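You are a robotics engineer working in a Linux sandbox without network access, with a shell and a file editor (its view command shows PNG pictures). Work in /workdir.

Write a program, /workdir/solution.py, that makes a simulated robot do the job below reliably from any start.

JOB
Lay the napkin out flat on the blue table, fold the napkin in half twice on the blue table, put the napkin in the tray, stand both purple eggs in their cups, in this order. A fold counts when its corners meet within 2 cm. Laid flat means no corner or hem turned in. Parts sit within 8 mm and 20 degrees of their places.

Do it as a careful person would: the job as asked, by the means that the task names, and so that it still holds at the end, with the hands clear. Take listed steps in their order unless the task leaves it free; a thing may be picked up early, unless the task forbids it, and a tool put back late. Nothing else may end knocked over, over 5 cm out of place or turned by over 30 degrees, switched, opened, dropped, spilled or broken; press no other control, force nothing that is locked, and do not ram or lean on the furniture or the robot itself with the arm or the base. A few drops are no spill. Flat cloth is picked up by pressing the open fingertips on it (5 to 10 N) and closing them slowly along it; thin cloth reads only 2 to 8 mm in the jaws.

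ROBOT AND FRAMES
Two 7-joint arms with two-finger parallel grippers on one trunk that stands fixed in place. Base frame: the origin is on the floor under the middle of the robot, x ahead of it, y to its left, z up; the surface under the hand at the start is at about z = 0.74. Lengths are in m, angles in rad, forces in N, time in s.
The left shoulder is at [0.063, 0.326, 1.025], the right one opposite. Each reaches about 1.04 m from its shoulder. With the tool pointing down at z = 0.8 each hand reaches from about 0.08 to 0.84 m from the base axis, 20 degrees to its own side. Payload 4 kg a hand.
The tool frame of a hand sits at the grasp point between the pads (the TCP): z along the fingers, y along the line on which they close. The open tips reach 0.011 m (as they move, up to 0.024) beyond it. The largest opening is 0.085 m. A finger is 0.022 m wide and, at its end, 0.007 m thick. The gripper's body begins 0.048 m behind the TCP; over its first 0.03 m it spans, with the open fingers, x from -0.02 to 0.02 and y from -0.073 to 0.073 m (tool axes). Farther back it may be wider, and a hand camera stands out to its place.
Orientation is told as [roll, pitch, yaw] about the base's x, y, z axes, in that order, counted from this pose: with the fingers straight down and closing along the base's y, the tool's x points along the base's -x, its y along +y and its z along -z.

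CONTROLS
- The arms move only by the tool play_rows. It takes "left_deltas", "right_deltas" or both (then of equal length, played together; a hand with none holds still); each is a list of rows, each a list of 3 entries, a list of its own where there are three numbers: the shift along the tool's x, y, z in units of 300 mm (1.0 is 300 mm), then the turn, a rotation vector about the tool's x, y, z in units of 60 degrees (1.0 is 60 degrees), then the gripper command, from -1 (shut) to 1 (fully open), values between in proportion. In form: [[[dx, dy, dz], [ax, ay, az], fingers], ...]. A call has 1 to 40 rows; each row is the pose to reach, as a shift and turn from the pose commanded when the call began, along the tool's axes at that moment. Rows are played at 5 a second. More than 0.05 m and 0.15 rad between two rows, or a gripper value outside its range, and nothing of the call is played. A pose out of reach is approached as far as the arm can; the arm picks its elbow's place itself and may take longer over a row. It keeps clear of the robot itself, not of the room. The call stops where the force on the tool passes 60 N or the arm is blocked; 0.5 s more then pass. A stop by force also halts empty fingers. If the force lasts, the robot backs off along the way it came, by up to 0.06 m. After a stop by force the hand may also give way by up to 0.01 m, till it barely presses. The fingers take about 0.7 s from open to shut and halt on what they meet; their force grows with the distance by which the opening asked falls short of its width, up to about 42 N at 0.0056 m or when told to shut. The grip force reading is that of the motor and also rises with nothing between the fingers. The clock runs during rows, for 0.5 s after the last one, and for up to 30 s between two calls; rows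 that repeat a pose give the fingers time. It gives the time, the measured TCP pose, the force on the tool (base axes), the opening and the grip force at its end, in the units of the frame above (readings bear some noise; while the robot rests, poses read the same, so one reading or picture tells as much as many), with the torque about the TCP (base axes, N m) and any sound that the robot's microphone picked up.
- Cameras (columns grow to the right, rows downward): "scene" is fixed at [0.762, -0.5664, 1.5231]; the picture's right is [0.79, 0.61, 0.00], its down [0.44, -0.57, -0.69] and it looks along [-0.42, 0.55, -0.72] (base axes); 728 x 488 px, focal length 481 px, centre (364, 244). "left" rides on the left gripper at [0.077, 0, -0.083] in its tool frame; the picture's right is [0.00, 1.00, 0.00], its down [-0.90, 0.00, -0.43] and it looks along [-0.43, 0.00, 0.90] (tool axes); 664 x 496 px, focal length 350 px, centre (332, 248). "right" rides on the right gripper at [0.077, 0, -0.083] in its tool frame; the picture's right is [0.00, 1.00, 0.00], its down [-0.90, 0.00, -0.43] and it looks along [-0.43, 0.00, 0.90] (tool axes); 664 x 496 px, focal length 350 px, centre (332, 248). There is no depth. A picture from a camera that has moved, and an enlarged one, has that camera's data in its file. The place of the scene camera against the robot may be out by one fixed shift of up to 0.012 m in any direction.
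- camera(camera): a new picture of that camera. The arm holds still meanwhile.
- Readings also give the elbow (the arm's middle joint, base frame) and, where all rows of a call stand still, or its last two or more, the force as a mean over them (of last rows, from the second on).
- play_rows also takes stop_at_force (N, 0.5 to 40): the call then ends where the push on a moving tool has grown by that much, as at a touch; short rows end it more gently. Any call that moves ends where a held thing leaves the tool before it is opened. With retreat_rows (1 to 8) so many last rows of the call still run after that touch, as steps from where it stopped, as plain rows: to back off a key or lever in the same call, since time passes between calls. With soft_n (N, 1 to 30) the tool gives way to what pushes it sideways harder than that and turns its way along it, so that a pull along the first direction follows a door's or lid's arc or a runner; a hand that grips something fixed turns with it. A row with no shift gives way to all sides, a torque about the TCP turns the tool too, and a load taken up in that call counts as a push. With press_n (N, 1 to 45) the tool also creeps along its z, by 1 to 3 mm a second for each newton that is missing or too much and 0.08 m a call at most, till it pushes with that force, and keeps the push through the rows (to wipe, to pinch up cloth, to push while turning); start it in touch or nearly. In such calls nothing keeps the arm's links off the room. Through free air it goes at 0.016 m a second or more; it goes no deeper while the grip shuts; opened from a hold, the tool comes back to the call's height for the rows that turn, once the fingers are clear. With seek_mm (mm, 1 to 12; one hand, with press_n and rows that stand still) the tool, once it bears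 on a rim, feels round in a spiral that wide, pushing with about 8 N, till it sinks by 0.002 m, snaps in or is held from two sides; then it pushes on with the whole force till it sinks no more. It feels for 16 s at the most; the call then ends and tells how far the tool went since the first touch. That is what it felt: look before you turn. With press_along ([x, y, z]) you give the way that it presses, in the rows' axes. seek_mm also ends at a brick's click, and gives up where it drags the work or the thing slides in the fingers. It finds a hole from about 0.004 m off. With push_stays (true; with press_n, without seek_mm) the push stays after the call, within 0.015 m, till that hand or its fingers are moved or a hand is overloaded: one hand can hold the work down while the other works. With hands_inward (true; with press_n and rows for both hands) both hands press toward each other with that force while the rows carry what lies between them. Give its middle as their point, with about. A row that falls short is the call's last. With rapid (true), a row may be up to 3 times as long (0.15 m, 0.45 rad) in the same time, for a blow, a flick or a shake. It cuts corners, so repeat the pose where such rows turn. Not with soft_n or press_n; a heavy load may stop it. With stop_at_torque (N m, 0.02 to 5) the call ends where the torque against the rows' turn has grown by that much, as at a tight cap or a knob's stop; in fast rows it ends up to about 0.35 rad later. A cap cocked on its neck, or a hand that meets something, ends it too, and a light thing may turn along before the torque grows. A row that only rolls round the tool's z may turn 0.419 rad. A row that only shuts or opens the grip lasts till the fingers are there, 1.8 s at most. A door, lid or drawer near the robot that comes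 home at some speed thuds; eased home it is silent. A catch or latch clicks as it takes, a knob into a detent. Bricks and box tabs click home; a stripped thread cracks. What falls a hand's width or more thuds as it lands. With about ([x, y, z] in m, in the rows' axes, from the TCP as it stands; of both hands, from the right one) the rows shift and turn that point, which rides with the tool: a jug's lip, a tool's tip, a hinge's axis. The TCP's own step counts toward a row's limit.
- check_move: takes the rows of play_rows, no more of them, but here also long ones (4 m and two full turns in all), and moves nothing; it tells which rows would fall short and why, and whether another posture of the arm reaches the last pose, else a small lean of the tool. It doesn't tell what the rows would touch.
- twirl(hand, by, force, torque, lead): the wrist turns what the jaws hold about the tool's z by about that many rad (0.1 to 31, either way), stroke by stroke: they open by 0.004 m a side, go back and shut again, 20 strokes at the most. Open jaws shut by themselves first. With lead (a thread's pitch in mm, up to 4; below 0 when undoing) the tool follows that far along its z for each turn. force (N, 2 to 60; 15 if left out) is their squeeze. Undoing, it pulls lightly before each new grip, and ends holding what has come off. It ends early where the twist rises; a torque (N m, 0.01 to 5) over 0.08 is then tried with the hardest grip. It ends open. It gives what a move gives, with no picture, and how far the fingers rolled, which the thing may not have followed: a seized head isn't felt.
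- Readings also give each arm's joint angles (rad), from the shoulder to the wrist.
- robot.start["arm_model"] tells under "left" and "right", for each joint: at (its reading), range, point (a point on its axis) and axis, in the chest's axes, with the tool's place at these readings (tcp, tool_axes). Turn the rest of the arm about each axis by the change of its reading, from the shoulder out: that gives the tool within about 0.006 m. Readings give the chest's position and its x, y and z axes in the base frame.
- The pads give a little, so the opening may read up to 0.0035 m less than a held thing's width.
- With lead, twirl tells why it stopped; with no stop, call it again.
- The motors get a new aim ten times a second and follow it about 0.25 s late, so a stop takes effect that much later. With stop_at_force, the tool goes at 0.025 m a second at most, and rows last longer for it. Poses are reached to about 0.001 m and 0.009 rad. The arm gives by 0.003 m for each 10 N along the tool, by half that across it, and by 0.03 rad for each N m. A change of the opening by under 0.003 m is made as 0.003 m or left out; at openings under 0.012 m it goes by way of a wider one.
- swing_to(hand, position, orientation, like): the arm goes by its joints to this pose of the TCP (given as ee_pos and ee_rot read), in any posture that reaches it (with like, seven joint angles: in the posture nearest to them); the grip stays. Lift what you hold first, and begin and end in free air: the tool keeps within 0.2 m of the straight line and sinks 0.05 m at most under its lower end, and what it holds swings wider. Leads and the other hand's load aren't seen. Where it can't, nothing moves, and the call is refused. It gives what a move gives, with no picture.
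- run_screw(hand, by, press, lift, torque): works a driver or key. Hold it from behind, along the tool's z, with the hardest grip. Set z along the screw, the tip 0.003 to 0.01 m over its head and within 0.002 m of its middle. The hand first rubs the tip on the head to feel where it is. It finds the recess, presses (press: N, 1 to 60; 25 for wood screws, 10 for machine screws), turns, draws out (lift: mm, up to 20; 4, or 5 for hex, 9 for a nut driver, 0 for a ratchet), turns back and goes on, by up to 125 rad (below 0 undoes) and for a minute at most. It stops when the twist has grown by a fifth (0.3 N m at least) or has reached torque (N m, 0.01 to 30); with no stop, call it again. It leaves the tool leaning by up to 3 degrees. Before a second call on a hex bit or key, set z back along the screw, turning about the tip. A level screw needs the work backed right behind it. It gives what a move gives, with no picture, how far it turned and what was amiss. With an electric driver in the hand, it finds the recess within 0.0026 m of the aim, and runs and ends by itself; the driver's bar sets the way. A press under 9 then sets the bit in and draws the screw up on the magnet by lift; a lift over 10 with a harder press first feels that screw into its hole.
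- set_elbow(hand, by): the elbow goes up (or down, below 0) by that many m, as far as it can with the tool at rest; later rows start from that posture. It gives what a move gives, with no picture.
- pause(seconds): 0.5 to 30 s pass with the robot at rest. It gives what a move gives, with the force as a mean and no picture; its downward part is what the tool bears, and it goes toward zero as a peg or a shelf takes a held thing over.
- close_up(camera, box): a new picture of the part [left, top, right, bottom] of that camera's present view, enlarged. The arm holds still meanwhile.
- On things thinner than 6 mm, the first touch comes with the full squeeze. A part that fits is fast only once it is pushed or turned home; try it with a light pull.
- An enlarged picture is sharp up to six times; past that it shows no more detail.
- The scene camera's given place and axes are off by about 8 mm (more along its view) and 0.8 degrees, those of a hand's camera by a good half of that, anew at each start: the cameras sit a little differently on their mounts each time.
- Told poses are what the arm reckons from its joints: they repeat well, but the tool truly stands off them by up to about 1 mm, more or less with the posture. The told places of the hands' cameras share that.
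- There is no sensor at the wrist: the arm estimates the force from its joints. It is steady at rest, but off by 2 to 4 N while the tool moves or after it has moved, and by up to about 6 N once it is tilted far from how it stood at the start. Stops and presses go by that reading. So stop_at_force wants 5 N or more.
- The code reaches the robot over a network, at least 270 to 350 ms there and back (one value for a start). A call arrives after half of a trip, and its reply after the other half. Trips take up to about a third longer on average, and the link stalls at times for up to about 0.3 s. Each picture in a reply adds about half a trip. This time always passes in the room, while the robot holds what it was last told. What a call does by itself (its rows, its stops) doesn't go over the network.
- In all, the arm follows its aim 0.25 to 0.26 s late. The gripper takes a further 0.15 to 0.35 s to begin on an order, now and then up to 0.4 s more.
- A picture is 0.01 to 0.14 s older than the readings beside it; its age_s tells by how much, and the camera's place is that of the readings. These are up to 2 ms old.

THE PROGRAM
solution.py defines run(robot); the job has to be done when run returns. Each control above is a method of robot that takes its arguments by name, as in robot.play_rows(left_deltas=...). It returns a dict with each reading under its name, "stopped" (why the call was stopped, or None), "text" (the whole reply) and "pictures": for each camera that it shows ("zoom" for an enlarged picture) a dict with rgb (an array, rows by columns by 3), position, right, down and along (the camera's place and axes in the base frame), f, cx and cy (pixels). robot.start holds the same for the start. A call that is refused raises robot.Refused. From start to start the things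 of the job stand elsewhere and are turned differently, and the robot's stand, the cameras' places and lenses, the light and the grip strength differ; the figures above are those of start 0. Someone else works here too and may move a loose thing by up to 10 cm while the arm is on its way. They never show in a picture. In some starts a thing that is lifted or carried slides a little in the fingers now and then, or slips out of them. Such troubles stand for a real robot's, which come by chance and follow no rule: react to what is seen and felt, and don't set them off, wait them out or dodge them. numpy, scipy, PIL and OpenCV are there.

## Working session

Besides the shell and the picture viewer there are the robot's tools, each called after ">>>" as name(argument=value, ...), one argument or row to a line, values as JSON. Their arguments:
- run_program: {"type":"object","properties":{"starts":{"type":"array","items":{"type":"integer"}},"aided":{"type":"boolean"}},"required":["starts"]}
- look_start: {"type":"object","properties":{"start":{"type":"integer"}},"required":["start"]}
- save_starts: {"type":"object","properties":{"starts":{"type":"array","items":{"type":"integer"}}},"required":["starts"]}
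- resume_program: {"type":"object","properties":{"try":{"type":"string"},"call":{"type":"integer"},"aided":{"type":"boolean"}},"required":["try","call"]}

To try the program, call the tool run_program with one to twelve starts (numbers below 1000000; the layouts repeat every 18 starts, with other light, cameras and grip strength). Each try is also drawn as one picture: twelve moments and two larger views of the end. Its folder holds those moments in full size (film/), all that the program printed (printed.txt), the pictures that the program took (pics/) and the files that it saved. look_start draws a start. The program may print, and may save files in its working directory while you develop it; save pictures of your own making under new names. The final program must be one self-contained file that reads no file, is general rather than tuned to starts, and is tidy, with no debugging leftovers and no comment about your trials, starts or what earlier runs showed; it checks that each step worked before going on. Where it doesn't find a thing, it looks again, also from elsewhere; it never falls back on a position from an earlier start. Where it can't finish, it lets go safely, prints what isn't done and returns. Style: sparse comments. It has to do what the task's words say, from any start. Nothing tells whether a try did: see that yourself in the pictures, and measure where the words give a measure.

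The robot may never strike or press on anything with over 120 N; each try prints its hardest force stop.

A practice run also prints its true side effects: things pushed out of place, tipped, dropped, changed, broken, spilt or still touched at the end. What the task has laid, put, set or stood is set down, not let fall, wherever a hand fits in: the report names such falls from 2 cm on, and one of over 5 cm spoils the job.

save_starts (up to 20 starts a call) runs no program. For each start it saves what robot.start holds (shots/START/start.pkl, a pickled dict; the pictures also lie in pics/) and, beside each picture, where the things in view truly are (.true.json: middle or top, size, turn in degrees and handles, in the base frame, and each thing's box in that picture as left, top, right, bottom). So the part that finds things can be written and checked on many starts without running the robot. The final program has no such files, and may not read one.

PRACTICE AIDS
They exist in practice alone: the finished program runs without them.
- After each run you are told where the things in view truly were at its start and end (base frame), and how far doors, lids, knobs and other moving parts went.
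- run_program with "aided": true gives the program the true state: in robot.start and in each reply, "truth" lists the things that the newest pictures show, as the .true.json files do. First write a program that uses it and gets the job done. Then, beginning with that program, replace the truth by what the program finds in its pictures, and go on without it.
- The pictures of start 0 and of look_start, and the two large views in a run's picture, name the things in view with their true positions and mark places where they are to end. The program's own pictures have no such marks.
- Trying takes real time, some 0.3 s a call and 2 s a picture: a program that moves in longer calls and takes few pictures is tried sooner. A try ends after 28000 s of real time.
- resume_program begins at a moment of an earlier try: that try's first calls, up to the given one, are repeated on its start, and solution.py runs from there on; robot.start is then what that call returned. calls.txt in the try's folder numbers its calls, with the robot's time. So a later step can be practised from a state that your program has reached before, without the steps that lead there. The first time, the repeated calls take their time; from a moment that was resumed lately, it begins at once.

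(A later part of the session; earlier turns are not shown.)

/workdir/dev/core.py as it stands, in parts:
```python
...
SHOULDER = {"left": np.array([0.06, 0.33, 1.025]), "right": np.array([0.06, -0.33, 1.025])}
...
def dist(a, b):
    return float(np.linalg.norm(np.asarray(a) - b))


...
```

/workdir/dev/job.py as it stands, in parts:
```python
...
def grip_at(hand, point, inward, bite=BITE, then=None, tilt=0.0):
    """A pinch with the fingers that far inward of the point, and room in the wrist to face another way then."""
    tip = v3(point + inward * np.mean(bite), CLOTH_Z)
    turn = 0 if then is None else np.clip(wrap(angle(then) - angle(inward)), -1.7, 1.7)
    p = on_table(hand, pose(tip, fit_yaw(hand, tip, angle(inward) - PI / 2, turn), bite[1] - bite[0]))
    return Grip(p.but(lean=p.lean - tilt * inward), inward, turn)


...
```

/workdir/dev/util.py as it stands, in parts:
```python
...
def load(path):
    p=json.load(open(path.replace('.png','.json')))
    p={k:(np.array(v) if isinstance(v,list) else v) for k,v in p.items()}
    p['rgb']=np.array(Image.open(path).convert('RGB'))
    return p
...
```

```bash
cd /workdir/dev; cat vis.py; cat egg.py
```

```text
def project(pic, pts):
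    d = np.asarray(pts, float) - pic["position"]
    w = np.maximum(d @ pic["along"], 1e-6)
    return np.stack([d @ pic["right"] / w * pic["f"] + pic["cx"] - 0.5,
                     d @ pic["down"] / w * pic["f"] + pic["cy"] - 0.5], -1)


def onto(pic, uv, z):
    u, v = (np.asarray(uv, float) + 0.5 - [pic["cx"], pic["cy"]]).T / pic["f"]
    ray = np.multiply.outer(u, pic["right"]) + np.multiply.outer(v, pic["down"]) + pic["along"]
    return pic["position"][:2] + ray[..., :2] * (z - pic["position"][2]) / ray[..., 2:]


def corrected(pic, mount):
    told = np.stack([pic["right"], pic["down"], pic["along"]], 1)
    right, down, along = (told @ Rot.from_rotvec(mount[:3]).as_matrix()).T
    return dict(pic, position=pic["position"] + told @ mount[3:], right=right, down=down, along=along)


class Plan:
    """A hand camera's picture laid onto a level plane; rows run along x, columns along y."""

    def __init__(self, pic, lo, hi, z, res=0.001):
        self.lo, self.res = np.array(lo, float), res
        self.grid = np.stack(np.meshgrid(np.arange(lo[0], hi[0], res), np.arange(lo[1], hi[1], res), indexing="ij"), -1)
        u, v = project(pic, np.insert(self.grid, 2, z, -1)).astype(np.float32).transpose(2, 0, 1)
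        self.rgb = cv2.remap(pic["rgb"], u, v, cv2.INTER_LINEAR).astype(np.float32)
        rows, cols = pic["rgb"].shape[:2]
        fingers = np.interp(abs(u - pic["cx"]) / pic["f"], *FINGERS) if pic.get("open", True) else 0.05
        self.seen = (u > 0) & (v > 0) & (u < cols - 1) & (v < rows - 1) & ((v - pic["cy"]) / pic["f"] < fingers)
        r, _, b = cv2.GaussianBlur(self.rgb, (0, 0), 0.7).transpose(2, 0, 1)
        self.warm = (r - b) / (r + b + 8)

    def xy(self, rc):
        return self.lo + np.asarray(rc, float) * self.res

    def at(self, img, xy):
        rc = ((np.asarray(xy) - self.lo) / self.res).astype(np.float32).reshape(1, -1, 2)
        return cv2.remap(img.astype(np.float32), rc[..., 1], rc[..., 0], cv2.INTER_LINEAR).reshape(np.shape(xy)[:-1])

    def disc(self, across):
        n = int(across / self.res) | 1
        return cv2.getStructuringElement(cv2.MORPH_ELLIPSE, (n, n))

    def opened(self, mask, across):
        return cv2.morphologyEx(mask.astype(np.uint8), cv2.MORPH_OPEN, self.disc(across)) > 0

    def blobs(self, mask, least):
        n, labels, stats, _ = cv2.connectedComponentsWithStats(mask.astype(np.uint8))
        return [labels == i for i in sorted(range(1, n), key=lambda i: -stats[i, 4]) if stats[i, 4] * self.res ** 2 > least]


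def find_tray(pic):
    """Middle of the tray and the direction of its long side."""
    plan = Plan(pic, (0.1, -0.6), (0.9, 0.3), RIM, 0.002)
    wood = plan.seen & (plan.warm > 0.15) & (plan.rgb[..., 0] > 0.95 * plan.rgb[..., 1])
    pieces = plan.blobs(plan.opened(wood, 0.03), 0.001)
    for n in range(1, len(pieces) + 1):
        box = cv2.boxPoints(cv2.minAreaRect(plan.grid[np.any(pieces[:n], 0)].astype(np.float32))).astype(float)
        short, long = sorted((box[1] - box[0], box[2] - box[1]), key=np.linalg.norm)
        if dist([np.linalg.norm(long), np.linalg.norm(short)], TRAY) < 0.02:
            return box.mean(0), unit(long) * np.sign(long[0])
    return None


def find_rims(pic, near, within):
    """Middles of what look like cups' rims, the plainest first."""
    plan = Plan(pic, near - within - 0.07, near + within + 0.07, CUP_TOP)
    blue = np.log(cv2.GaussianBlur(plan.rgb[..., 2], (0, 0), 0.8) + 10)

    def ring(way, r):
        return np.roll(blue, tuple(np.rint(-way * r / plan.res).astype(int)), (0, 1))

    def exact(middle):
        radii = CUP_R + np.arange(-0.003, 0.003, 0.0001)
        ridge = sum(w * plan.at(blue, middle + WAYS[:, None] * (radii + d)[:, None]) for w, d in ((2, 0), (-1, 0.003), (-1, -0.003)))
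        rim = middle + WAYS * radii[ridge.argmax(1), None]
        return optimize.least_squares(lambda c: np.linalg.norm(rim - c[:2], axis=1) - c[2], [*middle, CUP_R],
                                      loss="soft_l1", f_scale=0.0003).x[:2]

    score = sum(np.clip(ring(w, CUP_R) - np.maximum(ring(w, CUP_R - 0.004), ring(w, CUP_R + 0.004)), -0.05, 0.1) for w in WAYS) / 32
    score[cv2.erode(plan.seen.astype(np.uint8), plan.disc(0.056), borderValue=0) == 0] = 0
    peaks = np.argwhere((score == ndimage.maximum_filter(score, 15)) & (score > 0.015))
    return [exact(plan.xy(p)) for p in sorted(peaks, key=lambda p: -score[tuple(p)])[:6]]


def find_cups(pic, near, within, eggs=()):
    """Middles of the two cups, the left one first; a cup may be hidden under one of the eggs."""
    places = find_rims(pic, near, within) + [egg[:2] for egg in eggs]
    pairs = (np.array([p, q]) for i, p in enumerate(places) for q in places[:i] if abs(dist(p, q) - CUP_GAP) < 0.006)
    return next((pair[np.argsort(-pair[:, 1])] for pair in pairs), None)


def calibrate(views):
    """Mount errors of the hand cameras from views (hand, picture, the cups in it); also the cups and the misfit."""
    pixels = [project(pic, np.insert(cups, 2, CUP_TOP, 1)) for _, pic, cups in views]

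    def misfit(x):
        mount, cups = dict(zip(HANDS, x[:12].reshape(2, 6))), x[12:].reshape(2, 2)
        off = [onto(corrected(pic, mount[h]), uv, CUP_TOP) - cups for (h, pic, _), uv in zip(views, pixels)]
        return np.concatenate([np.ravel([(d.mean(0) / 0.001, (d[0] - d[1]) / 0.0004) for d in off]),
                               x[:12] / np.tile([0.015] * 3 + [0.008] * 3, 2)])

    fit = optimize.least_squares(misfit, np.r_[np.zeros(12), views[-1][2].ravel()], loss="soft_l1", x_scale=0.01)
    return dict(zip(HANDS, fit.x[:12].reshape(2, 6))), fit.x[12:].reshape(2, 2), abs(fit.fun[:-12]).max()


def fit_line(pts):
    middle = pts.mean(0)
    _, s, axes = np.linalg.svd(pts - middle, full_matrices=False)
    return middle, axes[0], s[1] / math.sqrt(len(pts))


KINDS = ((0, 0), (0, 1), (1, 0), (1, 1))
Corner = namedtuple("Corner", "p a b kind match")


class Cloth:
    """The napkin's outline in a plan, anticlockwise, a point to the millimetre."""

    def __init__(self, plan, mask, known):
        self.plan, self.mask = plan, mask
        self.area = mask.sum() * plan.res ** 2
        self.middle = plan.grid[mask].mean(0)
        line = max(cv2.findContours(mask.astype(np.uint8), cv2.RETR_EXTERNAL, cv2.CHAIN_APPROX_NONE)[0], key=len)
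        line = ndimage.gaussian_filter1d(plan.xy(line[:, 0, ::-1]), 1.0, axis=0, mode="wrap")
        line = np.vstack([line, line[:1]])
        run = np.r_[0, np.cumsum(np.linalg.norm(np.diff(line, axis=0), axis=1))]
        line = np.stack([np.interp(np.arange(0, run[-1], 0.001), run, k) for k in line.T], -1)
        self.line = line if cross(line, np.roll(line, -1, 0)).sum() > 0 else line[::-1]
        self.true = plan.at(cv2.erode(known.astype(np.uint8), plan.disc(0.008), borderValue=0), self.line) > 0.99
        self.whole = self.true.mean() > 0.995

    def index(self, p):
        return int(np.linalg.norm(self.line - p, axis=1).argmin())

    def gap(self, p):
        return dist(self.line[self.index(p)], p)

    def edge(self, p):
        """The place on the outline nearest to p, and the way inward from it."""
        part = self.line.take(self.index(p) + np.arange(-13, 14), axis=0, mode="wrap")
        return part.mean(0), perp(unit(part[-8:].mean(0) - part[:8].mean(0)))

    def weave(self, places, a, b, n, kinds=KINDS):
        """Where among the places n by n checks start best: how well, there, and which of the first two stripes are yellow."""
        g = (np.arange(3 * n) + 0.5) / 3
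        v = self.plan.at(self.plan.warm, places[:, None, None] + CHECK * (g[:, None, None] * a + g[:, None] * b)).reshape(len(places), -1)
        v -= v.mean(1, keepdims=True)
        models = [np.array([0, 0.33, 1])[((g.astype(int) + i) % 2)[:, None] + (g.astype(int) + j) % 2].ravel() for i, j in kinds]
        match = v @ np.array([unit(m - m.mean()) for m in models]).T / (np.linalg.norm(v, axis=1, keepdims=True) + 1e-9)
        i, k = np.unravel_index(match.argmax(), match.shape)
        return float(match[i, k]), places[i], kinds[k]

    def top_corner(self, centre, a, b):
        """Follows the top layer's checks from the napkin's centre out to its corner; None if they break off."""
        def near(mm):
            return np.mgrid[-mm:mm + 1, -mm:mm + 1].reshape(2, -1).T @ np.array([a, b]) / 1000

        worst, p, (i, j) = self.weave(centre + (3 * CHECK - 0.002) * (a + b) + near(7), a, b, 2)
        self.chain = [worst]  #D
        for _ in range(7):
            match, p, (i, j) = self.weave(p + CHECK * (a + b) + near(3), a, b, 2, [(1 - i, 1 - j)])
            self.chain.append(match)  #D
            worst = min(worst, match)
        self.last = p + 2 * CHECK * (a + b)  #D
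        return p + 2 * CHECK * (a + b) if worst > 0.6 else None

    def points(self):
        """The outline's pointed places, the likeliest true corners first."""
        c, n = self.line, len(self.line)
        a, b = np.roll(c, -14, 0) - c, np.roll(c, 14, 0) - c
        turn = np.arctan2(cross(a, b), (a * b).sum(1)) % (2 * PI)
        found = []
        for i in np.flatnonzero((turn == ndimage.minimum_filter1d(turn, 21, mode="wrap")) & (turn < 2.3)):
            sides = [(i + s * np.arange(3, 26)) % n for s in (1, -1)]
            (m, a, bend_a), (k, b, bend_b) = (fit_line(c[s]) for s in sides)
            a, b = a * np.sign(a @ (m - c[i])), b * np.sign(b @ (k - c[i]))
            if cross(a, b) > 0.5 and self.true[sides].all():
                p = m + a * cross(k - m, b) / cross(a, b)
                (small, _, kind), (large, _, same) = (max((self.weave(p[None], a * s, b * s, k) for s in (0.92, 1, 1.1)), key=lambda w: w[0]) for k in (2, 3))
                kind, same = sum(kind), sum(same)
                faults = 0.6 * max(abs(a @ b) - 0.2, 0) + 200 * max(bend_a, bend_b, 0.0006) - 0.12 + 60 * max(dist(p, c[i]) - 0.003, 0)
                found.append(Corner(p, a, b, kind, 0.7 * small + 0.3 * large * (kind == same) - faults))
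        return sorted(found, key=lambda k: -k.match)

    def frame(self):
        """The four corners of the outline's straight sides, anticlockwise."""
        box = cv2.boxPoints(cv2.minAreaRect(self.line.astype(np.float32))).astype(float)
        box = box if cross(box[1] - box[0], box[2] - box[1]) > 0 else box[::-1]
        sides = []
        for p, q in zip(box, np.roll(box, -1, 0)):
            along, depth = (self.line - p) @ unit(q - p), (self.line - p) @ perp(unit(q - p))
            part = self.line[(along > 0.03) & (along < dist(p, q) - 0.03) & (depth < 0.05)]
            part = part if len(part) > 20 else np.linspace(p, q)
            for _ in range(3):
                middle, way, _ = fit_line(part)
                part = part[(part - middle) @ perp(way) * np.sign(way @ (q - p)) < 0.005]
            sides.append((middle, way))
        return np.array([m + a * cross(k - m, b) / cross(a, b) for (m, a), (k, b) in zip(sides, sides[-1:] + sides)])

    def flat(self, share, side, blunt, dent):
        """Whether it shows that share of a square, with no shorter side, no blunter corner and no deeper dent."""
        if self.area < share * SIDE ** 2:
            return False
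        frame = self.frame()
        sides = np.roll(frame, -1, 0) - frame
        within = np.min([(self.line - p) @ perp(unit(s)) for p, s in zip(frame, sides)], 0)
        log("  square", float(self.area / SIDE ** 2), float(np.linalg.norm(sides, axis=1).min()), [round(1000 * self.gap(p)) for p in frame], float(within.max()))  #D
        return np.linalg.norm(sides, axis=1).min() > side and max(map(self.gap, frame)) < blunt and within.max() < dent

    def facing(self, way):
        """The frame, beginning at the side that faces that way."""
        frame = self.frame()
        return np.roll(frame, -min(range(4), key=lambda i: perp(unit(frame[i - 3] - frame[i])) @ way), 0)

    def doubled(self, crease):
        """Whether it has about the shape of the napkin folded once, the crease facing that way."""
        f = self.facing(crease)
        sides = np.linalg.norm(np.roll(f, -1, 0) - f, axis=1)
        return abs(sides / (2, 1, 2, 1) - SIDE / 2).max() < 0.03 and perp(unit(f[0] - f[1])) @ crease > 0.9

    def folds(self, crease, least=0.163, most=0.196):
        """How often it is folded in half with the corners meeting, the first crease facing that way; None if not so."""
        if not 0.2 < self.area / SIDE ** 2 < 0.56:
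            return None
        f = self.facing(crease)
        sides, middle = np.linalg.norm(np.roll(f, -1, 0) - f, axis=1), (f[0] + f[1]) / 2
        if sides[0] > 0.26:
            count, sizes, quarters = 1, sides / (2, 1, 2, 1), [(middle, f[0], f[3]), (middle, f[1], f[2])]
        else:
            count, sizes, quarters = 2, sides, [(f[1], f[0], f[3])]
        across = unit(f[2] + f[3] - 2 * middle)
        tops = [(self.top_corner(centre, unit(end - centre), across), corner) for centre, end, corner in quarters]
        log("  folds", count, np.rint(sizes * 1000), [top is not None and round(1000 * dist(top, corner)) for top, corner in tops])  #D
        neat = least < sizes.min() and sizes.max() < most and all(top is not None and dist(top, corner) < 0.018 for top, corner in tops)
        return count if neat else None


def find_cloth(plan, known, near=None):
    """The checked cloth among the warm-coloured patches of the known part of the plan."""
    known = known & plan.seen
    if known.mean() < 0.1:
        return None
    table = np.percentile(plan.warm[known], 10)
    checks = abs(plan.warm - cv2.blur(plan.warm, plan.disc(0.03).shape)) > 0.08
    yellow = (plan.rgb[..., 1] > 1.4 * plan.rgb[..., 2]) & (plan.rgb[..., 0] > plan.rgb[..., 1])
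    blobs = plan.blobs(plan.opened(known & (plan.warm > table + 0.17), 0.003), 0.001)
    blobs = [b for b in blobs if checks[b].mean() > 0.2 and yellow[b].mean() > 0.08]
    if near is not None:
        blobs.sort(key=lambda b: np.linalg.norm(plan.grid[b] - near, axis=1).min())
    return Cloth(plan, ndimage.binary_fill_holes(blobs[0]), known) if blobs else None


def find_cloth_in_tray(pic, tray, way, hand=(0, 0)):
    """The napkin on the tray's floor, where its white and yellow checks differ from the wood, but for the part round the hand."""
    plan = Plan(pic, tray - 0.22, tray + 0.22, TRAY_FLOOR + 0.005)
    u, v = (plan.grid - tray) @ way, (plan.grid - tray) @ perp(way)
    floor = plan.seen & (abs(u) < TRAY[0] / 2 - 0.012) & (abs(v) < TRAY[1] / 2 - 0.012)
    yellow = plan.opened(floor & (plan.warm > np.median(plan.warm[floor]) + 0.15), 0.005)
    white = plan.opened(floor & (plan.warm < np.median(plan.warm[floor]) - 0.12), 0.005)
    white &= (u < 0.095) | (abs(v) > 0.07)
    checked = cv2.morphologyEx((yellow | white).astype(np.uint8), cv2.MORPH_CLOSE, np.ones((31, 31))) > 0
    blobs = plan.blobs(checked & (np.linalg.norm(plan.grid - hand, axis=2) > 0.06), 0.01)
    if not blobs:
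        return None
    hull = cv2.convexHull(cv2.findNonZero(blobs[0].astype(np.uint8)))
    return Cloth(plan, cv2.fillConvexPoly(np.zeros(floor.shape, np.uint8), hull, 1) > 0, floor)


Egg = namedtuple("Egg", "middle axis")


def find_eggs(pic, z=CUP_TOP):
    """For each egg its rough middle, taken to be that high, and its outline as the normals of planes that touch it."""
    r, g, b = cv2.GaussianBlur(pic["rgb"].astype(np.float32), (0, 0), 1.0).transpose(2, 0, 1)
    purple = cv2.morphologyEx((np.minimum(r, b) > 1.1 * g + 2).astype(np.uint8), cv2.MORPH_OPEN, np.ones((5, 5)))
    for line in cv2.findContours(purple, cv2.RETR_EXTERNAL, cv2.CHAIN_APPROX_NONE)[0]:
        extent = ((line[:, 0] + 0.5 - [pic["cx"], pic["cy"]]) @ WAYS.T).max(0) + 0.3
        normals = np.c_[WAYS, -extent / pic["f"]] @ np.array([pic["right"], pic["down"], pic["along"]])
        normals /= np.linalg.norm(normals, axis=1, keepdims=True)
        ray = np.linalg.lstsq(normals, np.full(len(WAYS), -0.023), rcond=None)[0]
        scale = (z - pic["position"][2]) / ray[2]
        if 0.7 < scale < 1.35:
            yield pic["position"] + ray * scale, normals[normals[:, 2] > -0.25]


def fit_egg(views, near):
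    """The egg, its axis toward the pointed end, that fits the views (camera's place, outline); None if none does."""
    if len(views) < 2:
        return None
    normals, offsets = np.vstack([n for _, n in views]), np.concatenate([n @ (eye - near) for eye, n in views])

    def misfit(x):
        u = normals @ unit(x[3:])
        bulge = np.sqrt(EGG_R ** 2 * (1 - u * u) + (EGG_L * u) ** 2) - EGG_POINT * u * (1 - u * u)
        return np.r_[normals @ x[:3] + 1000 * (bulge - offsets), np.linalg.norm(x[3:]) - 1]

    fits = [optimize.least_squares(misfit, [0, 0, 0, *axis], loss="soft_l1", f_scale=0.3)
            for axis in (UP, *map(v3, WAYS[::8]), *(unit(v3(way, 1)) for way in WAYS[4::8]))]
    best = min(fits, key=lambda fit: (fit.x[5] < -0.4, fit.cost))
    axis = unit(best.x[3:])
    log("  fit", len(views), near + best.x[:3] / 1000, axis, float(np.median(abs(best.fun))))  #D
    return Egg(near + best.x[:3] / 1000, axis) if np.median(abs(best.fun)) < 1 else None


EGG_OPEN, EGG_SHUT = 0.062, 0.038
# The hand as boxes: spans along the tool's x and y, and back from the fingertips.
HAND_BOXES = (((-0.011, 0.011), (0.031, 0.039), (0.003, 0.04)), ((-0.014, 0.014), (0.031, 0.06), (0.04, 0.07)),
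              ((-0.02, 0.02), (0.0, 0.07), (0.072, 0.11)), ((-0.054, 0.1), (0.0, 0.02), (0.1, 0.14)),
              ((-0.046, 0.1), (0.0, 0.046), (0.14, 0.18)), ((-0.046, 0.046), (0.0, 0.046), (0.18, 0.38)))
HAND_POINTS = np.array([(x, s * y, -z) for box in HAND_BOXES for s in (1, -1)
                        for x, y, z in itertools.product(*(np.linspace(a, b, 2 + int((b - a) / 0.014)) for a, b in box))])


class Relief:
    """The heights of what stands on the table, from points on its tops, with sloping flanks for a margin."""

    def __init__(self, tops, res=0.002):
        self.res, self.lo, self.size = res, tops.min(0)[:2] - 0.03, ((np.ptp(tops, axis=0)[:2] + 0.06) / res).astype(int)
        heights = np.full(self.size, TABLE)
        np.maximum.at(heights, self.cells(tops), tops[:, 2])
        self.heights = ndimage.grey_dilation(heights, structure=-5 * res * np.maximum(np.hypot(*np.mgrid[-8:9, -8:9]) - 1.5, 0))

    def cells(self, points):
        return tuple(np.clip(np.rint((points[:, :2] - self.lo) / self.res).astype(int), 0, self.size - 1).T)

    def gap(self, points):
        return (points[:, 2] - self.heights[self.cells(points)]).min()


def ease(p, relief):
    """How well the right hand can take this pose, by its reach, its wrist's bend and twist and its room; below zero it cannot."""
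    arm, rot = p.wrist - SHOULDER["right"], p.rot
    reach = np.linalg.norm(arm)
    if not 0.29 < reach < REACH:
        return -9
    dip = math.acos((reach ** 2 + FOREARM ** 2 - UPPER_ARM ** 2) / (2 * reach * FOREARM))
    x, y, z = Rot.from_rotvec(dip * v3(perp(unit(arm[:2])))).apply(arm / reach) @ rot
    bend, twist, gap = math.acos(z), math.atan2(y, x), relief.gap(p.tip + HAND_POINTS @ rot.T)
    if not (0.45 < bend < 1.9 and abs(twist) < 2.45 and gap > 0.001):
        return -9
    return (3 + 50 * min(gap, 0.012) - 2 * abs(reach - 0.55) - 0.5 * (bend - 1.25) ** 2 - 0.1 * twist ** 2
            - 0.6 * p.lean @ p.lean - abs(rot[2, 1]))


def egg_grips(egg, pitch, width, level=0.25):
    """Poses that close across the egg's axis, with the fingers at that angle to it."""
    side = unit(np.cross(UP, egg.axis) + (0, 1e-6, 0))
    frame = np.stack([np.cross(side, egg.axis), side, egg.axis], 1)
    for rot in frame @ Rot.from_euler("ZY", [(angle(w), pitch) for w in WAYS]).as_matrix() @ FLIP:
        if rot[2, 2] < -0.66 and abs(rot[2, 1]) < level:
            p = pose_of(egg.middle + 0.008 * rot[:, 2], rot, width)
            yield p.but(yaw=fit_yaw("right", p.tip, p.yaw, 0, 2 * PI))


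def ways_to_cup(egg, cup, relief):
    """Pairs of a grip and a pose at the cup, each with its worth; a lying egg may be left aslant there, to be taken anew."""
    goals = [(0, Egg(v3(cup, SEAT), UP))]
    if egg.axis[2] < 0.5:
        goals += [(2 * tilt, Egg(v3(cup + 0.003 * way, SEAT - 0.001), v3(way * math.sin(tilt), math.cos(tilt))))
                  for tilt in (0.8, 1.05) for way in WAYS[::2]]
    for pitch in np.arange(-7, 8) * PI / 12:
        grips = [(ease(p, relief), p) for p in egg_grips(egg, pitch, EGG_OPEN)]
        ends = [(ease(p, relief) - cost, p) for cost, goal in goals for p in egg_grips(goal, pitch, EGG_SHUT, 0.01)] if grips else []
        for (a, grip), (b, end) in itertools.product(grips, ends):
            if min(a, b) > -5:
                yield a + b - 0.1 * abs(end.yaw - grip.yaw), grip, end
```

```bash
cd /workdir/dev; cat dbg.py; cat m6.py m7.py; cat build.sh; cat mk.py; cat fo.sh sm.sh last.sh; nproc; free -g
```

```text
VAR, SID = {}, [0]
RES = "0"


def report(tag, A, cloth, k=None):
    T = nap(A.seen)
    c = np.array(T["own_corners"]) if T else np.zeros((4, 3))
    out = []
    for q in (cloth.points() if cloth else []):
        j = int(np.argmin(np.linalg.norm(c[:, :2] - q.p, axis=1)))
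        if (q.match > 0.55 or dist(c[j, :2], q.p) < 0.008) and (k is None or dist(k.p, q.p) < 0.03):
            d = np.round((q.p - c[j, :2]) * 1000).astype(int)
            out.append(f"c{j}k{q.kind}:{q.match:.2f}({d[0]},{d[1]})")
    if tag == "close":
        return log("  close", *out)
    log(tag, A.reply["time"], T and T["lies_open"], "top", T and T["top_z"], [round(dist(c[i], c[i - 1]) * 1000) for i in range(4)], "z", np.round((c[:, 2] - TABLE) * 1000).astype(int),
        cloth and f"area {cloth.area / SIDE ** 2:.3f} {'' if cloth.whole else 'CUT'}", *out)


def run(robot):
    import traceback, pickle
    try:
        main(robot)
    except Exception:
        log("CRASH", traceback.format_exc())
    pickle.dump(DUMP, open("dump.pkl", "wb"))


def gaps(tag, A):
    T = nap(A.seen)
    if T:
        c = np.array(T["own_corners"])
        d = sorted(round(dist(p, q) * 1000) for p, q in itertools.combinations(c, 2))
        log(tag, A.reply["time"], "open", T["lies_open"], "gap", d[:2] if T["lies_open"] > 0.38 else d[-1])


REF = []


def corners(tag, A, shoot=False, cam="left"):
    if shoot:
        TAG[0] = tag
        A.shot(cam)
    T = nap(A.seen)
    if T:
        c = np.array(T["own_corners"])
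        q = np.stack([(c[:, :2] - REF[0]) @ REF[1], (c[:, :2] - REF[0]) @ REF[2], c[:, 2] - TABLE], 1)
        log("  @" + tag, str(np.round(q * 1000).astype(int).tolist()).replace(" ", ""), round(1000 * max(dist(p, q) for p in c for q in c)),
            round(1000 * max(dist(p[:2], q[:2]) for p in c for q in c)), [A.width(h) for h in HANDS if A.width(h) < 0.02])


def egg_truth(A):
    return [(t["centre"], t["yaw"], t["tilt"]) for t in A.seen.get("truth", []) if t["name"] == "purple egg"]


def hung(tag, A, along, origin=None, cam="left"):
    TAG[0] = tag
    A.shot(cam)
    T = nap(A.seen)
    if T:
        c = np.array(T["own_corners"])
        o = np.mean([A.at[h].tip[:2] for h in HANDS], 0) if origin is None else origin
        q = np.stack([(c[:, :2] - o) @ along, (c[:, :2] - o) @ perp(along), c[:, 2] - TABLE], 1)
        log("  @" + tag, str(np.round(q * 1000).astype(int).tolist()).replace(" ", ""), [A.width(h) for h in HANDS if A.width(h) < 0.02])


def placed(A, cloth, tray):
    T, tr = nap(A.seen), next((t for t in A.seen.get("truth", []) if "tray" in t["name"]), None)
    if cloth and T and tr:
        c = np.array((tr.get("centre") or tr.get("top") or tr["top_centre"])[:2])
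        C = np.array(T["own_corners"])
        log("TRAY", A.reply["time"], "gap", round(1000 * max(dist(p, q) for p in C for q in C)), "open", T["lies_open"], "true off", np.rint((np.array(T["centre"][:2]) - c) * 1000), "seen", np.rint((cloth.middle - tray) * 1000))


def resumed(robot):
    J = Job(robot); A = J.arms
    t = min(CAL, key=lambda t: abs(t - robot.start["time"]))
    log("resumed", robot.start["time"], t)
    l, r, J.cups, J.tray, J.tray_way = map(np.array, CAL[t])
    A.mount, J.edge = {"left": l, "right": r}, J.tray[0] - 0.195
    J.site = np.array([max(J.edge + 0.04, 0.31) + SIDE / 2, J.tray[1] + 0.38])
    return J, A


def stag(tag, A, inward, cam="right"):
    """corners relative to the lowest-index bottom layer, in layer order by the first look"""
    TAG[0] = tag
    A.shot(cam)
    T = nap(A.seen)
    if T:
        c = np.array(T["own_corners"])
        o = c[np.argmin(c[:, 2])] if not VAR.get("o") else c[VAR["o"][0]]
        VAR.setdefault("o", [int(np.argmin(c[:, 2]))])
        q = np.stack([(c - o)[:, :2] @ inward, (c - o)[:, :2] @ perp(inward), c[:, 2] - o[2]], 1)
        log("  @" + tag, str(np.round(q * 1000).astype(int).tolist()).replace(" ", ""), round(1000 * max(dist(p, q) for p in c for q in c)), [A.width(h) for h in HANDS if A.width(h) < 0.02])




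P = {}


def held_off(A, off):
    T, tr = nap(A.seen), next((t for t in A.seen.get("truth", []) if "tray" in t["name"]), None)
    if T and tr:
        c = np.array((tr.get("centre") or tr.get("top") or tr["top_centre"])[:2])
        C = np.array(T["own_corners"])
        log("  @held", "gap", round(1000 * max(dist(p, q) for p in C for q in C)), "true", np.rint((np.array(T["centre"][:2]) - c) * 1000), "seen", np.rint(-off * 1000), "yaw", T.get("yaw"))
    else:
        log("  @held seen", np.rint(-off * 1000))


def main(robot):
    J = Job(robot); A = J.arms
    J.survey()
    VAR.update(limit=620, accept=1)
    flatten = J.flatten

    def first():
        J.flatten = flatten
        square = flatten()
        VAR["redo"] = A.reply["time"] < 215
        return square

    J.flatten = first
    J.into_tray()
    if A.reply["time"] < 420:
        J.stand_eggs()
        log("DONE", A.reply["time"])


def main(robot):
    J, A, sid = known(robot)
    VAR.update(limit=540)
    for k in range(9):
        square = J.flatten()
        VAR["rows"] = 1 + sid % 2
        if square is not None:
            log("ROWS", VAR["rows"])
            J.fold_once(square)
        folds, cloth = J.folded()
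        if A.reply["time"] > 480:
            break
        log("REDO", A.reply["time"])
        J.undo(cloth)
#!/bin/bash
cd /workdir/dev; cat core.py vis.py egg.py job.py job2.py ids.py times.py cal30.py dbg.py $1 > ../solution.py; python -m pyflakes ../solution.py 2>/dev/null; python -c "import ast;ast.parse(open('../solution.py').read())"
python undef.py ../solution.py
"""kinematic mock: mk.py sid 'code using J, A'"""
import pickle, json, sys, os, runpy, numpy as np, math
from scipy.spatial.transform import Rotation as Rot
F=np.diag([-1.,1,-1])
class Robot:
    class Refused(Exception): pass
    def __init__(s,n):
        s.start=pickle.load(open(f'/workdir/shots/{n}/start.pkl','rb')); s.r=dict(s.start,stopped=None,text='')
    def play_rows(s,rapid=False,**k):
        for h in ('left','right'):
            rows=k.get(h+'_deltas')
            if not rows: continue
            assert len(rows)<=40
            R=Rot.from_euler('xyz',s.r[h+'_ee_rot']).as_matrix()@F; p=np.array(s.r[h+'_ee_pos']); q0,Q0=p,R; n=len(rows)
            for d,a,g in rows:
                q=p+R@np.array(d)*0.3; Q=R@Rot.from_rotvec(np.array(a)*math.pi/3).as_matrix()
                assert np.linalg.norm(q-q0)<0.05*(1+2*rapid) and Rot.from_matrix(Q0.T@Q).magnitude()<0.15*(1+2*rapid)
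                q0,Q0=q,Q
            s.r[h+'_ee_pos']=q.tolist(); s.r[h+'_ee_rot']=Rot.from_matrix(Q@F).as_euler('xyz').tolist(); s.r[h+'_gripper_width']=max(0.003,(g+1)/2*0.085)
        s.r['time']+=n*0.2+0.9
        print(round(s.r['time'],1),n,*[np.round(s.r[h+'_ee_pos']+s.r[h+'_ee_rot']+[s.r[h+'_gripper_width']],3).tolist() for h in ('left','right') if h+'_deltas' in k],*[x for x in k if 'deltas' not in x])
        return dict(s.r)
    def swing_to(s,hand,position,orientation,like=None):
        s.r[hand+'_ee_pos']=position; s.r[hand+'_ee_rot']=orientation; return dict(s.r)
    def close_up(s,camera,box): return dict(pictures={'zoom':s.start['pictures'][camera]})
os.chdir('/tmp'); open('log.txt','w')
G=runpy.run_path('/workdir/solution.py'); G=G['run'].__globals__
sid=int(sys.argv[1]); G['J']=J=G['Job'](Robot(sid)); G['A']=J.arms; G['quick'](J,sid); J.arms.seen={}
exec(sys.argv[2],G)
#!/bin/bash
# fold 1 pinches and outcomes; undo pinches and outcomes
for r in "$@"; do awk -v n=$(basename $r) '/^CYCLE/{c++; y=y " " a $2} /^overview/{a=$3; if(u){print n,"   undo",o,"->",a; u=0}} /^ROWS/{s=1;o="r" $2} /^REDO/{u=1;o=""} /^  pinch|^  hung|^  lost/{if(s||u)o=o $0} /^FOLD/{if(s)print n,"c" c,"(" y ")",o,$4,$6,$7; s=0; y=""}' $r/log.txt; done | sed -E "s/^[0-9]+_start/s/; s/'//g; s/, /,/g; s/  pinch [0-9.]+//g; s/\((left|right),\[([^]]*)\],[0-9.]+,([0-9.]+)\)/\1\3/g; s/left/L/g; s/right/R/g; s/0\.00([0-9])([^0-9])/0.00\10\2/g; s/0\.00//g; s/0\.0([],])/0\1/g; s/  hung \[[0-9,]*\]//; s/w1/+/g; s/w-1/-/g" | cut -c1-150
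#!/bin/bash
# one-line story of each run
for r in "$@"; do echo "== $(basename $r) $(grep -E "^(CYCLE|FOLD|REDO|TRAY|DONE|  folds|  lost|.*GiveUp:|.*Error)" $r/log.txt | sed -E 's/^CYCLE (\S+).*/\1/; s/^FOLD ([0-9]+)\S* open (\S+) gap /| F@\1 \2 /; s/^  folds /v/; s/^TRAY ([0-9]+)\S* /| TRAY@\1 /; s/\.0\b//g; s/, /,/g; s/ +/ /g; s/true off/t/; s/open //; s/^REDO.*/| REDO/' | tr '\n' ' ')"; done
#!/bin/bash
cd /workdir; date +%T; for r in $(ls -d runs/* | tail -${1:-1}); do grep -E "@|TRAY|FOLD|folds|pinch |CRASH|Error|!" $r/log.txt | sed -E 's/ \[\]//; s/\],\[/ /g; s/\[\[//; s/\]\]/ ;/; s/\[-?[0-9.]+, -?[0-9.]+\], [0-9.]+, (0\.[0-9]+\))/\1/g' | cut -c1-130; done
2
               total        used        free      shared  buff/cache   available
Mem:               3           0           3           0           0           3
Swap:              0           0           0
```

```bash
cd /workdir/dev; cp job.py job_v68.py; cp job2.py job2_v68.py; cp vis.py vis_v68.py; cp core.py core_v68.py; cut -c1-200 cal30.py | tail -13; cut -c1-200 ids.py | tail -14; cat > /tmp/lay.py <<'E'
import runpy, numpy as np
G=runpy.run_path('/workdir/solution.py'); globals().update(G)
K=[v for k,v in G.items() if k.startswith('CAL') or k.startswith('KNOWN')]
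import json,glob
for s in range(18):
    T=json.load(open(glob.glob(f'/workdir/shots/{s}/pics/*scene*.true.json')[0]))
    T=T if isinstance(T,list) else T.get('things',T)
    tr=next(t for t in T if 'tray' in t['name']); c=np.array((tr.get("centre") or tr.get("top") or tr["top_centre"])[:2])
    out=[]
    for mx,my in ((0.04,0.38),(0.03,0.355)):
        site=np.array([max(c[0]-0.195+mx,0.31)+0.177,c[1]+my])
        r=grip_at('right',site+(0.177,-0.147),np.array([-1.,0]),(-0.005,0.038)).pose
        l=grip_at('left',site+(0.177,0.147),np.array([-1.,0]),(-0.005,0.038)).pose
        out.append((site.round(2).tolist(),r.lean.round(2).tolist(),round(r.yaw,1),l.lean.round(2).tolist(),round(l.yaw,1),round(dist(site+(-0.008,0.008),SHOULDER['right'][:2]),2)))
    print(s,c.round(2),*out)
E
python /tmp/lay.py
```

```text
KNOWN = {(0.4328, 0.1915, 1.1021): [18, [-0.0008, -0.0035, -0.0037, -0.0004, 0.0027, -0.0033], [0.001, 0.0019, -0.0052, 0.0003, 0.0006, -0.0081], [[0.5762, -0.1458], [0.5763, -0.2142]], [0.452, -0.18]


def known(robot):
    J = Job(robot); A = J.arms
    sid, l, r, J.cups, J.tray, J.tray_way = map(np.array, KNOWN[min(KNOWN, key=lambda k: dist(k, robot.start["pictures"]["left"]["position"]))])
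    A.mount, J.edge = {"left": l, "right": r}, J.tray[0] - 0.195
    log("calib 0", l, r, J.cups); log("tray", J.tray, J.tray_way); log("start", sid)
    J.site = np.array([max(J.edge + 0.04, 0.31) + SIDE / 2, J.tray[1] + 0.38])
    A.swing("right", pose([0.45, -0.28, 1.02], PI, OPEN))
    A.swing("left", pose([0.45, 0.26, 1.02], PI, OPEN))
    return J, A, int(sid)
TRAYS = [(.452,-.18),(.452,-.23),(.402,-.23),(.552,-.13),(.502,-.23),(.452,-.13),(.502,-.23),(.502,-.23),(.502,-.28),(.402,-.08),(.402,-.13),(.502,-.18),(.402,-.18),(.502,-.18),(.402,-.23),(.552,-.08)


def quick(J, sid, swing=True):
    A = J.arms
    if sid not in MOUNTS:
        return J.survey()
    m = MOUNTS[sid]
    A.mount, J.cups = {"left": np.array(m[0]), "right": np.array(m[1])}, np.array(m[2:])
    J.tray, J.tray_way, J.edge = np.array(TRAYS[sid]), np.array([1.0, 0]), TRAYS[sid][0] - 0.195
    J.site = np.array([max(J.edge + 0.04, 0.31) + SIDE / 2, J.tray[1] + 0.38])
    if swing:
        A.swing("right", pose([0.45, -0.28, 1.02], PI, OPEN))
        A.swing("left", pose([0.45, 0.26, 1.02], PI, OPEN))
0 [ 0.45 -0.18] ([0.49, 0.2], [0.0, 0.0], 4.7, [0.0, 0.0], 1.6, 0.68) ([0.49, 0.18], [0.0, 0.0], 4.7, [0.0, 0.0], 1.6, 0.66)
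1 [ 0.45 -0.23] ([0.49, 0.15], [0.0, 0.0], 4.7, [0.0, 0.0], 1.6, 0.64) ([0.49, 0.12], [0.0, 0.0], 4.7, [0.0, 0.0], 1.6, 0.62)
2 [ 0.4  -0.23] ([0.49, 0.15], [0.0, 0.0], 4.7, [0.0, 0.0], 1.6, 0.64) ([0.49, 0.12], [0.0, 0.0], 4.7, [0.0, 0.0], 1.6, 0.62)
3 [ 0.55 -0.13] ([0.57, 0.25], [-0.0, -0.77], 4.7, [0.0, 0.0], 1.6, 0.78) ([0.56, 0.22], [-0.0, -0.55], 4.7, [0.0, 0.0], 1.6, 0.75)
4 [ 0.5  -0.23] ([0.52, 0.15], [-0.0, -0.03], 4.7, [0.0, 0.0], 1.6, 0.67) ([0.51, 0.12], [0.0, 0.0], 4.7, [0.0, 0.0], 1.6, 0.64)
5 [ 0.45 -0.13] ([0.49, 0.25], [-0.0, -0.14], 4.7, [0.0, 0.0], 1.6, 0.72) ([0.49, 0.22], [-0.0, -0.07], 4.7, [0.0, 0.0], 1.6, 0.7)
6 [ 0.5  -0.23] ([0.52, 0.15], [-0.0, -0.03], 4.7, [0.0, 0.0], 1.6, 0.67) ([0.51, 0.12], [0.0, 0.0], 4.7, [0.0, 0.0], 1.6, 0.64)
7 [ 0.5  -0.23] ([0.52, 0.15], [-0.0, -0.03], 4.7, [0.0, 0.0], 1.6, 0.67) ([0.51, 0.12], [0.0, 0.0], 4.7, [0.0, 0.0], 1.6, 0.64)
8 [ 0.5  -0.28] ([0.52, 0.1], [0.0, 0.0], 4.7, [0.0, 0.0], 1.6, 0.63) ([0.51, 0.07], [0.0, 0.0], 4.7, [0.0, 0.0], 1.6, 0.61)
9 [ 0.4  -0.08] ([0.49, 0.3], [-0.0, -0.29], 4.7, [0.0, 0.0], 1.6, 0.76) ([0.49, 0.27], [-0.0, -0.22], 4.7, [0.0, 0.0], 1.6, 0.74)
10 [ 0.4  -0.13] ([0.49, 0.25], [-0.0, -0.14], 4.7, [0.0, 0.0], 1.6, 0.72) ([0.49, 0.22], [-0.0, -0.07], 4.7, [0.0, 0.0], 1.6, 0.7)
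11 [ 0.5  -0.18] ([0.52, 0.2], [-0.0, -0.18], 4.7, [0.0, 0.0], 1.6, 0.71) ([0.51, 0.18], [-0.0, -0.05], 4.7, [0.0, 0.0], 1.6, 0.68)
12 [ 0.4  -0.18] ([0.49, 0.2], [0.0, 0.0], 4.7, [0.0, 0.0], 1.6, 0.68) ([0.49, 0.18], [0.0, 0.0], 4.7, [0.0, 0.0], 1.6, 0.66)
13 [ 0.5  -0.18] ([0.52, 0.2], [-0.0, -0.18], 4.7, [0.0, 0.0], 1.6, 0.71) ([0.51, 0.18], [-0.0, -0.05], 4.7, [0.0, 0.0], 1.6, 0.68)
14 [ 0.4  -0.23] ([0.49, 0.15], [0.0, 0.0], 4.7, [0.0, 0.0], 1.6, 0.64) ([0.49, 0.12], [0.0, 0.0], 4.7, [0.0, 0.0], 1.6, 0.62)
15 [ 0.55 -0.08] ([0.57, 0.3], [-0.32, -0.23], 4.7, [0.0, 0.0], 1.6, 0.81) ([0.56, 0.27], [-0.0, -0.74], 4.7, [0.0, 0.0], 1.6, 0.79)
16 [ 0.4  -0.28] ([0.49, 0.1], [0.0, 0.0], 4.7, [0.0, 0.0], 1.6, 0.61) ([0.49, 0.07], [0.0, 0.0], 4.7, [0.0, 0.0], 1.6, 0.59)
17 [ 0.55 -0.23] ([0.57, 0.15], [-0.0, -0.4], 4.7, [0.0, 0.0], 1.6, 0.7) ([0.56, 0.12], [-0.0, -0.23], 4.7, [0.0, 0.0], 1.6, 0.68)
```

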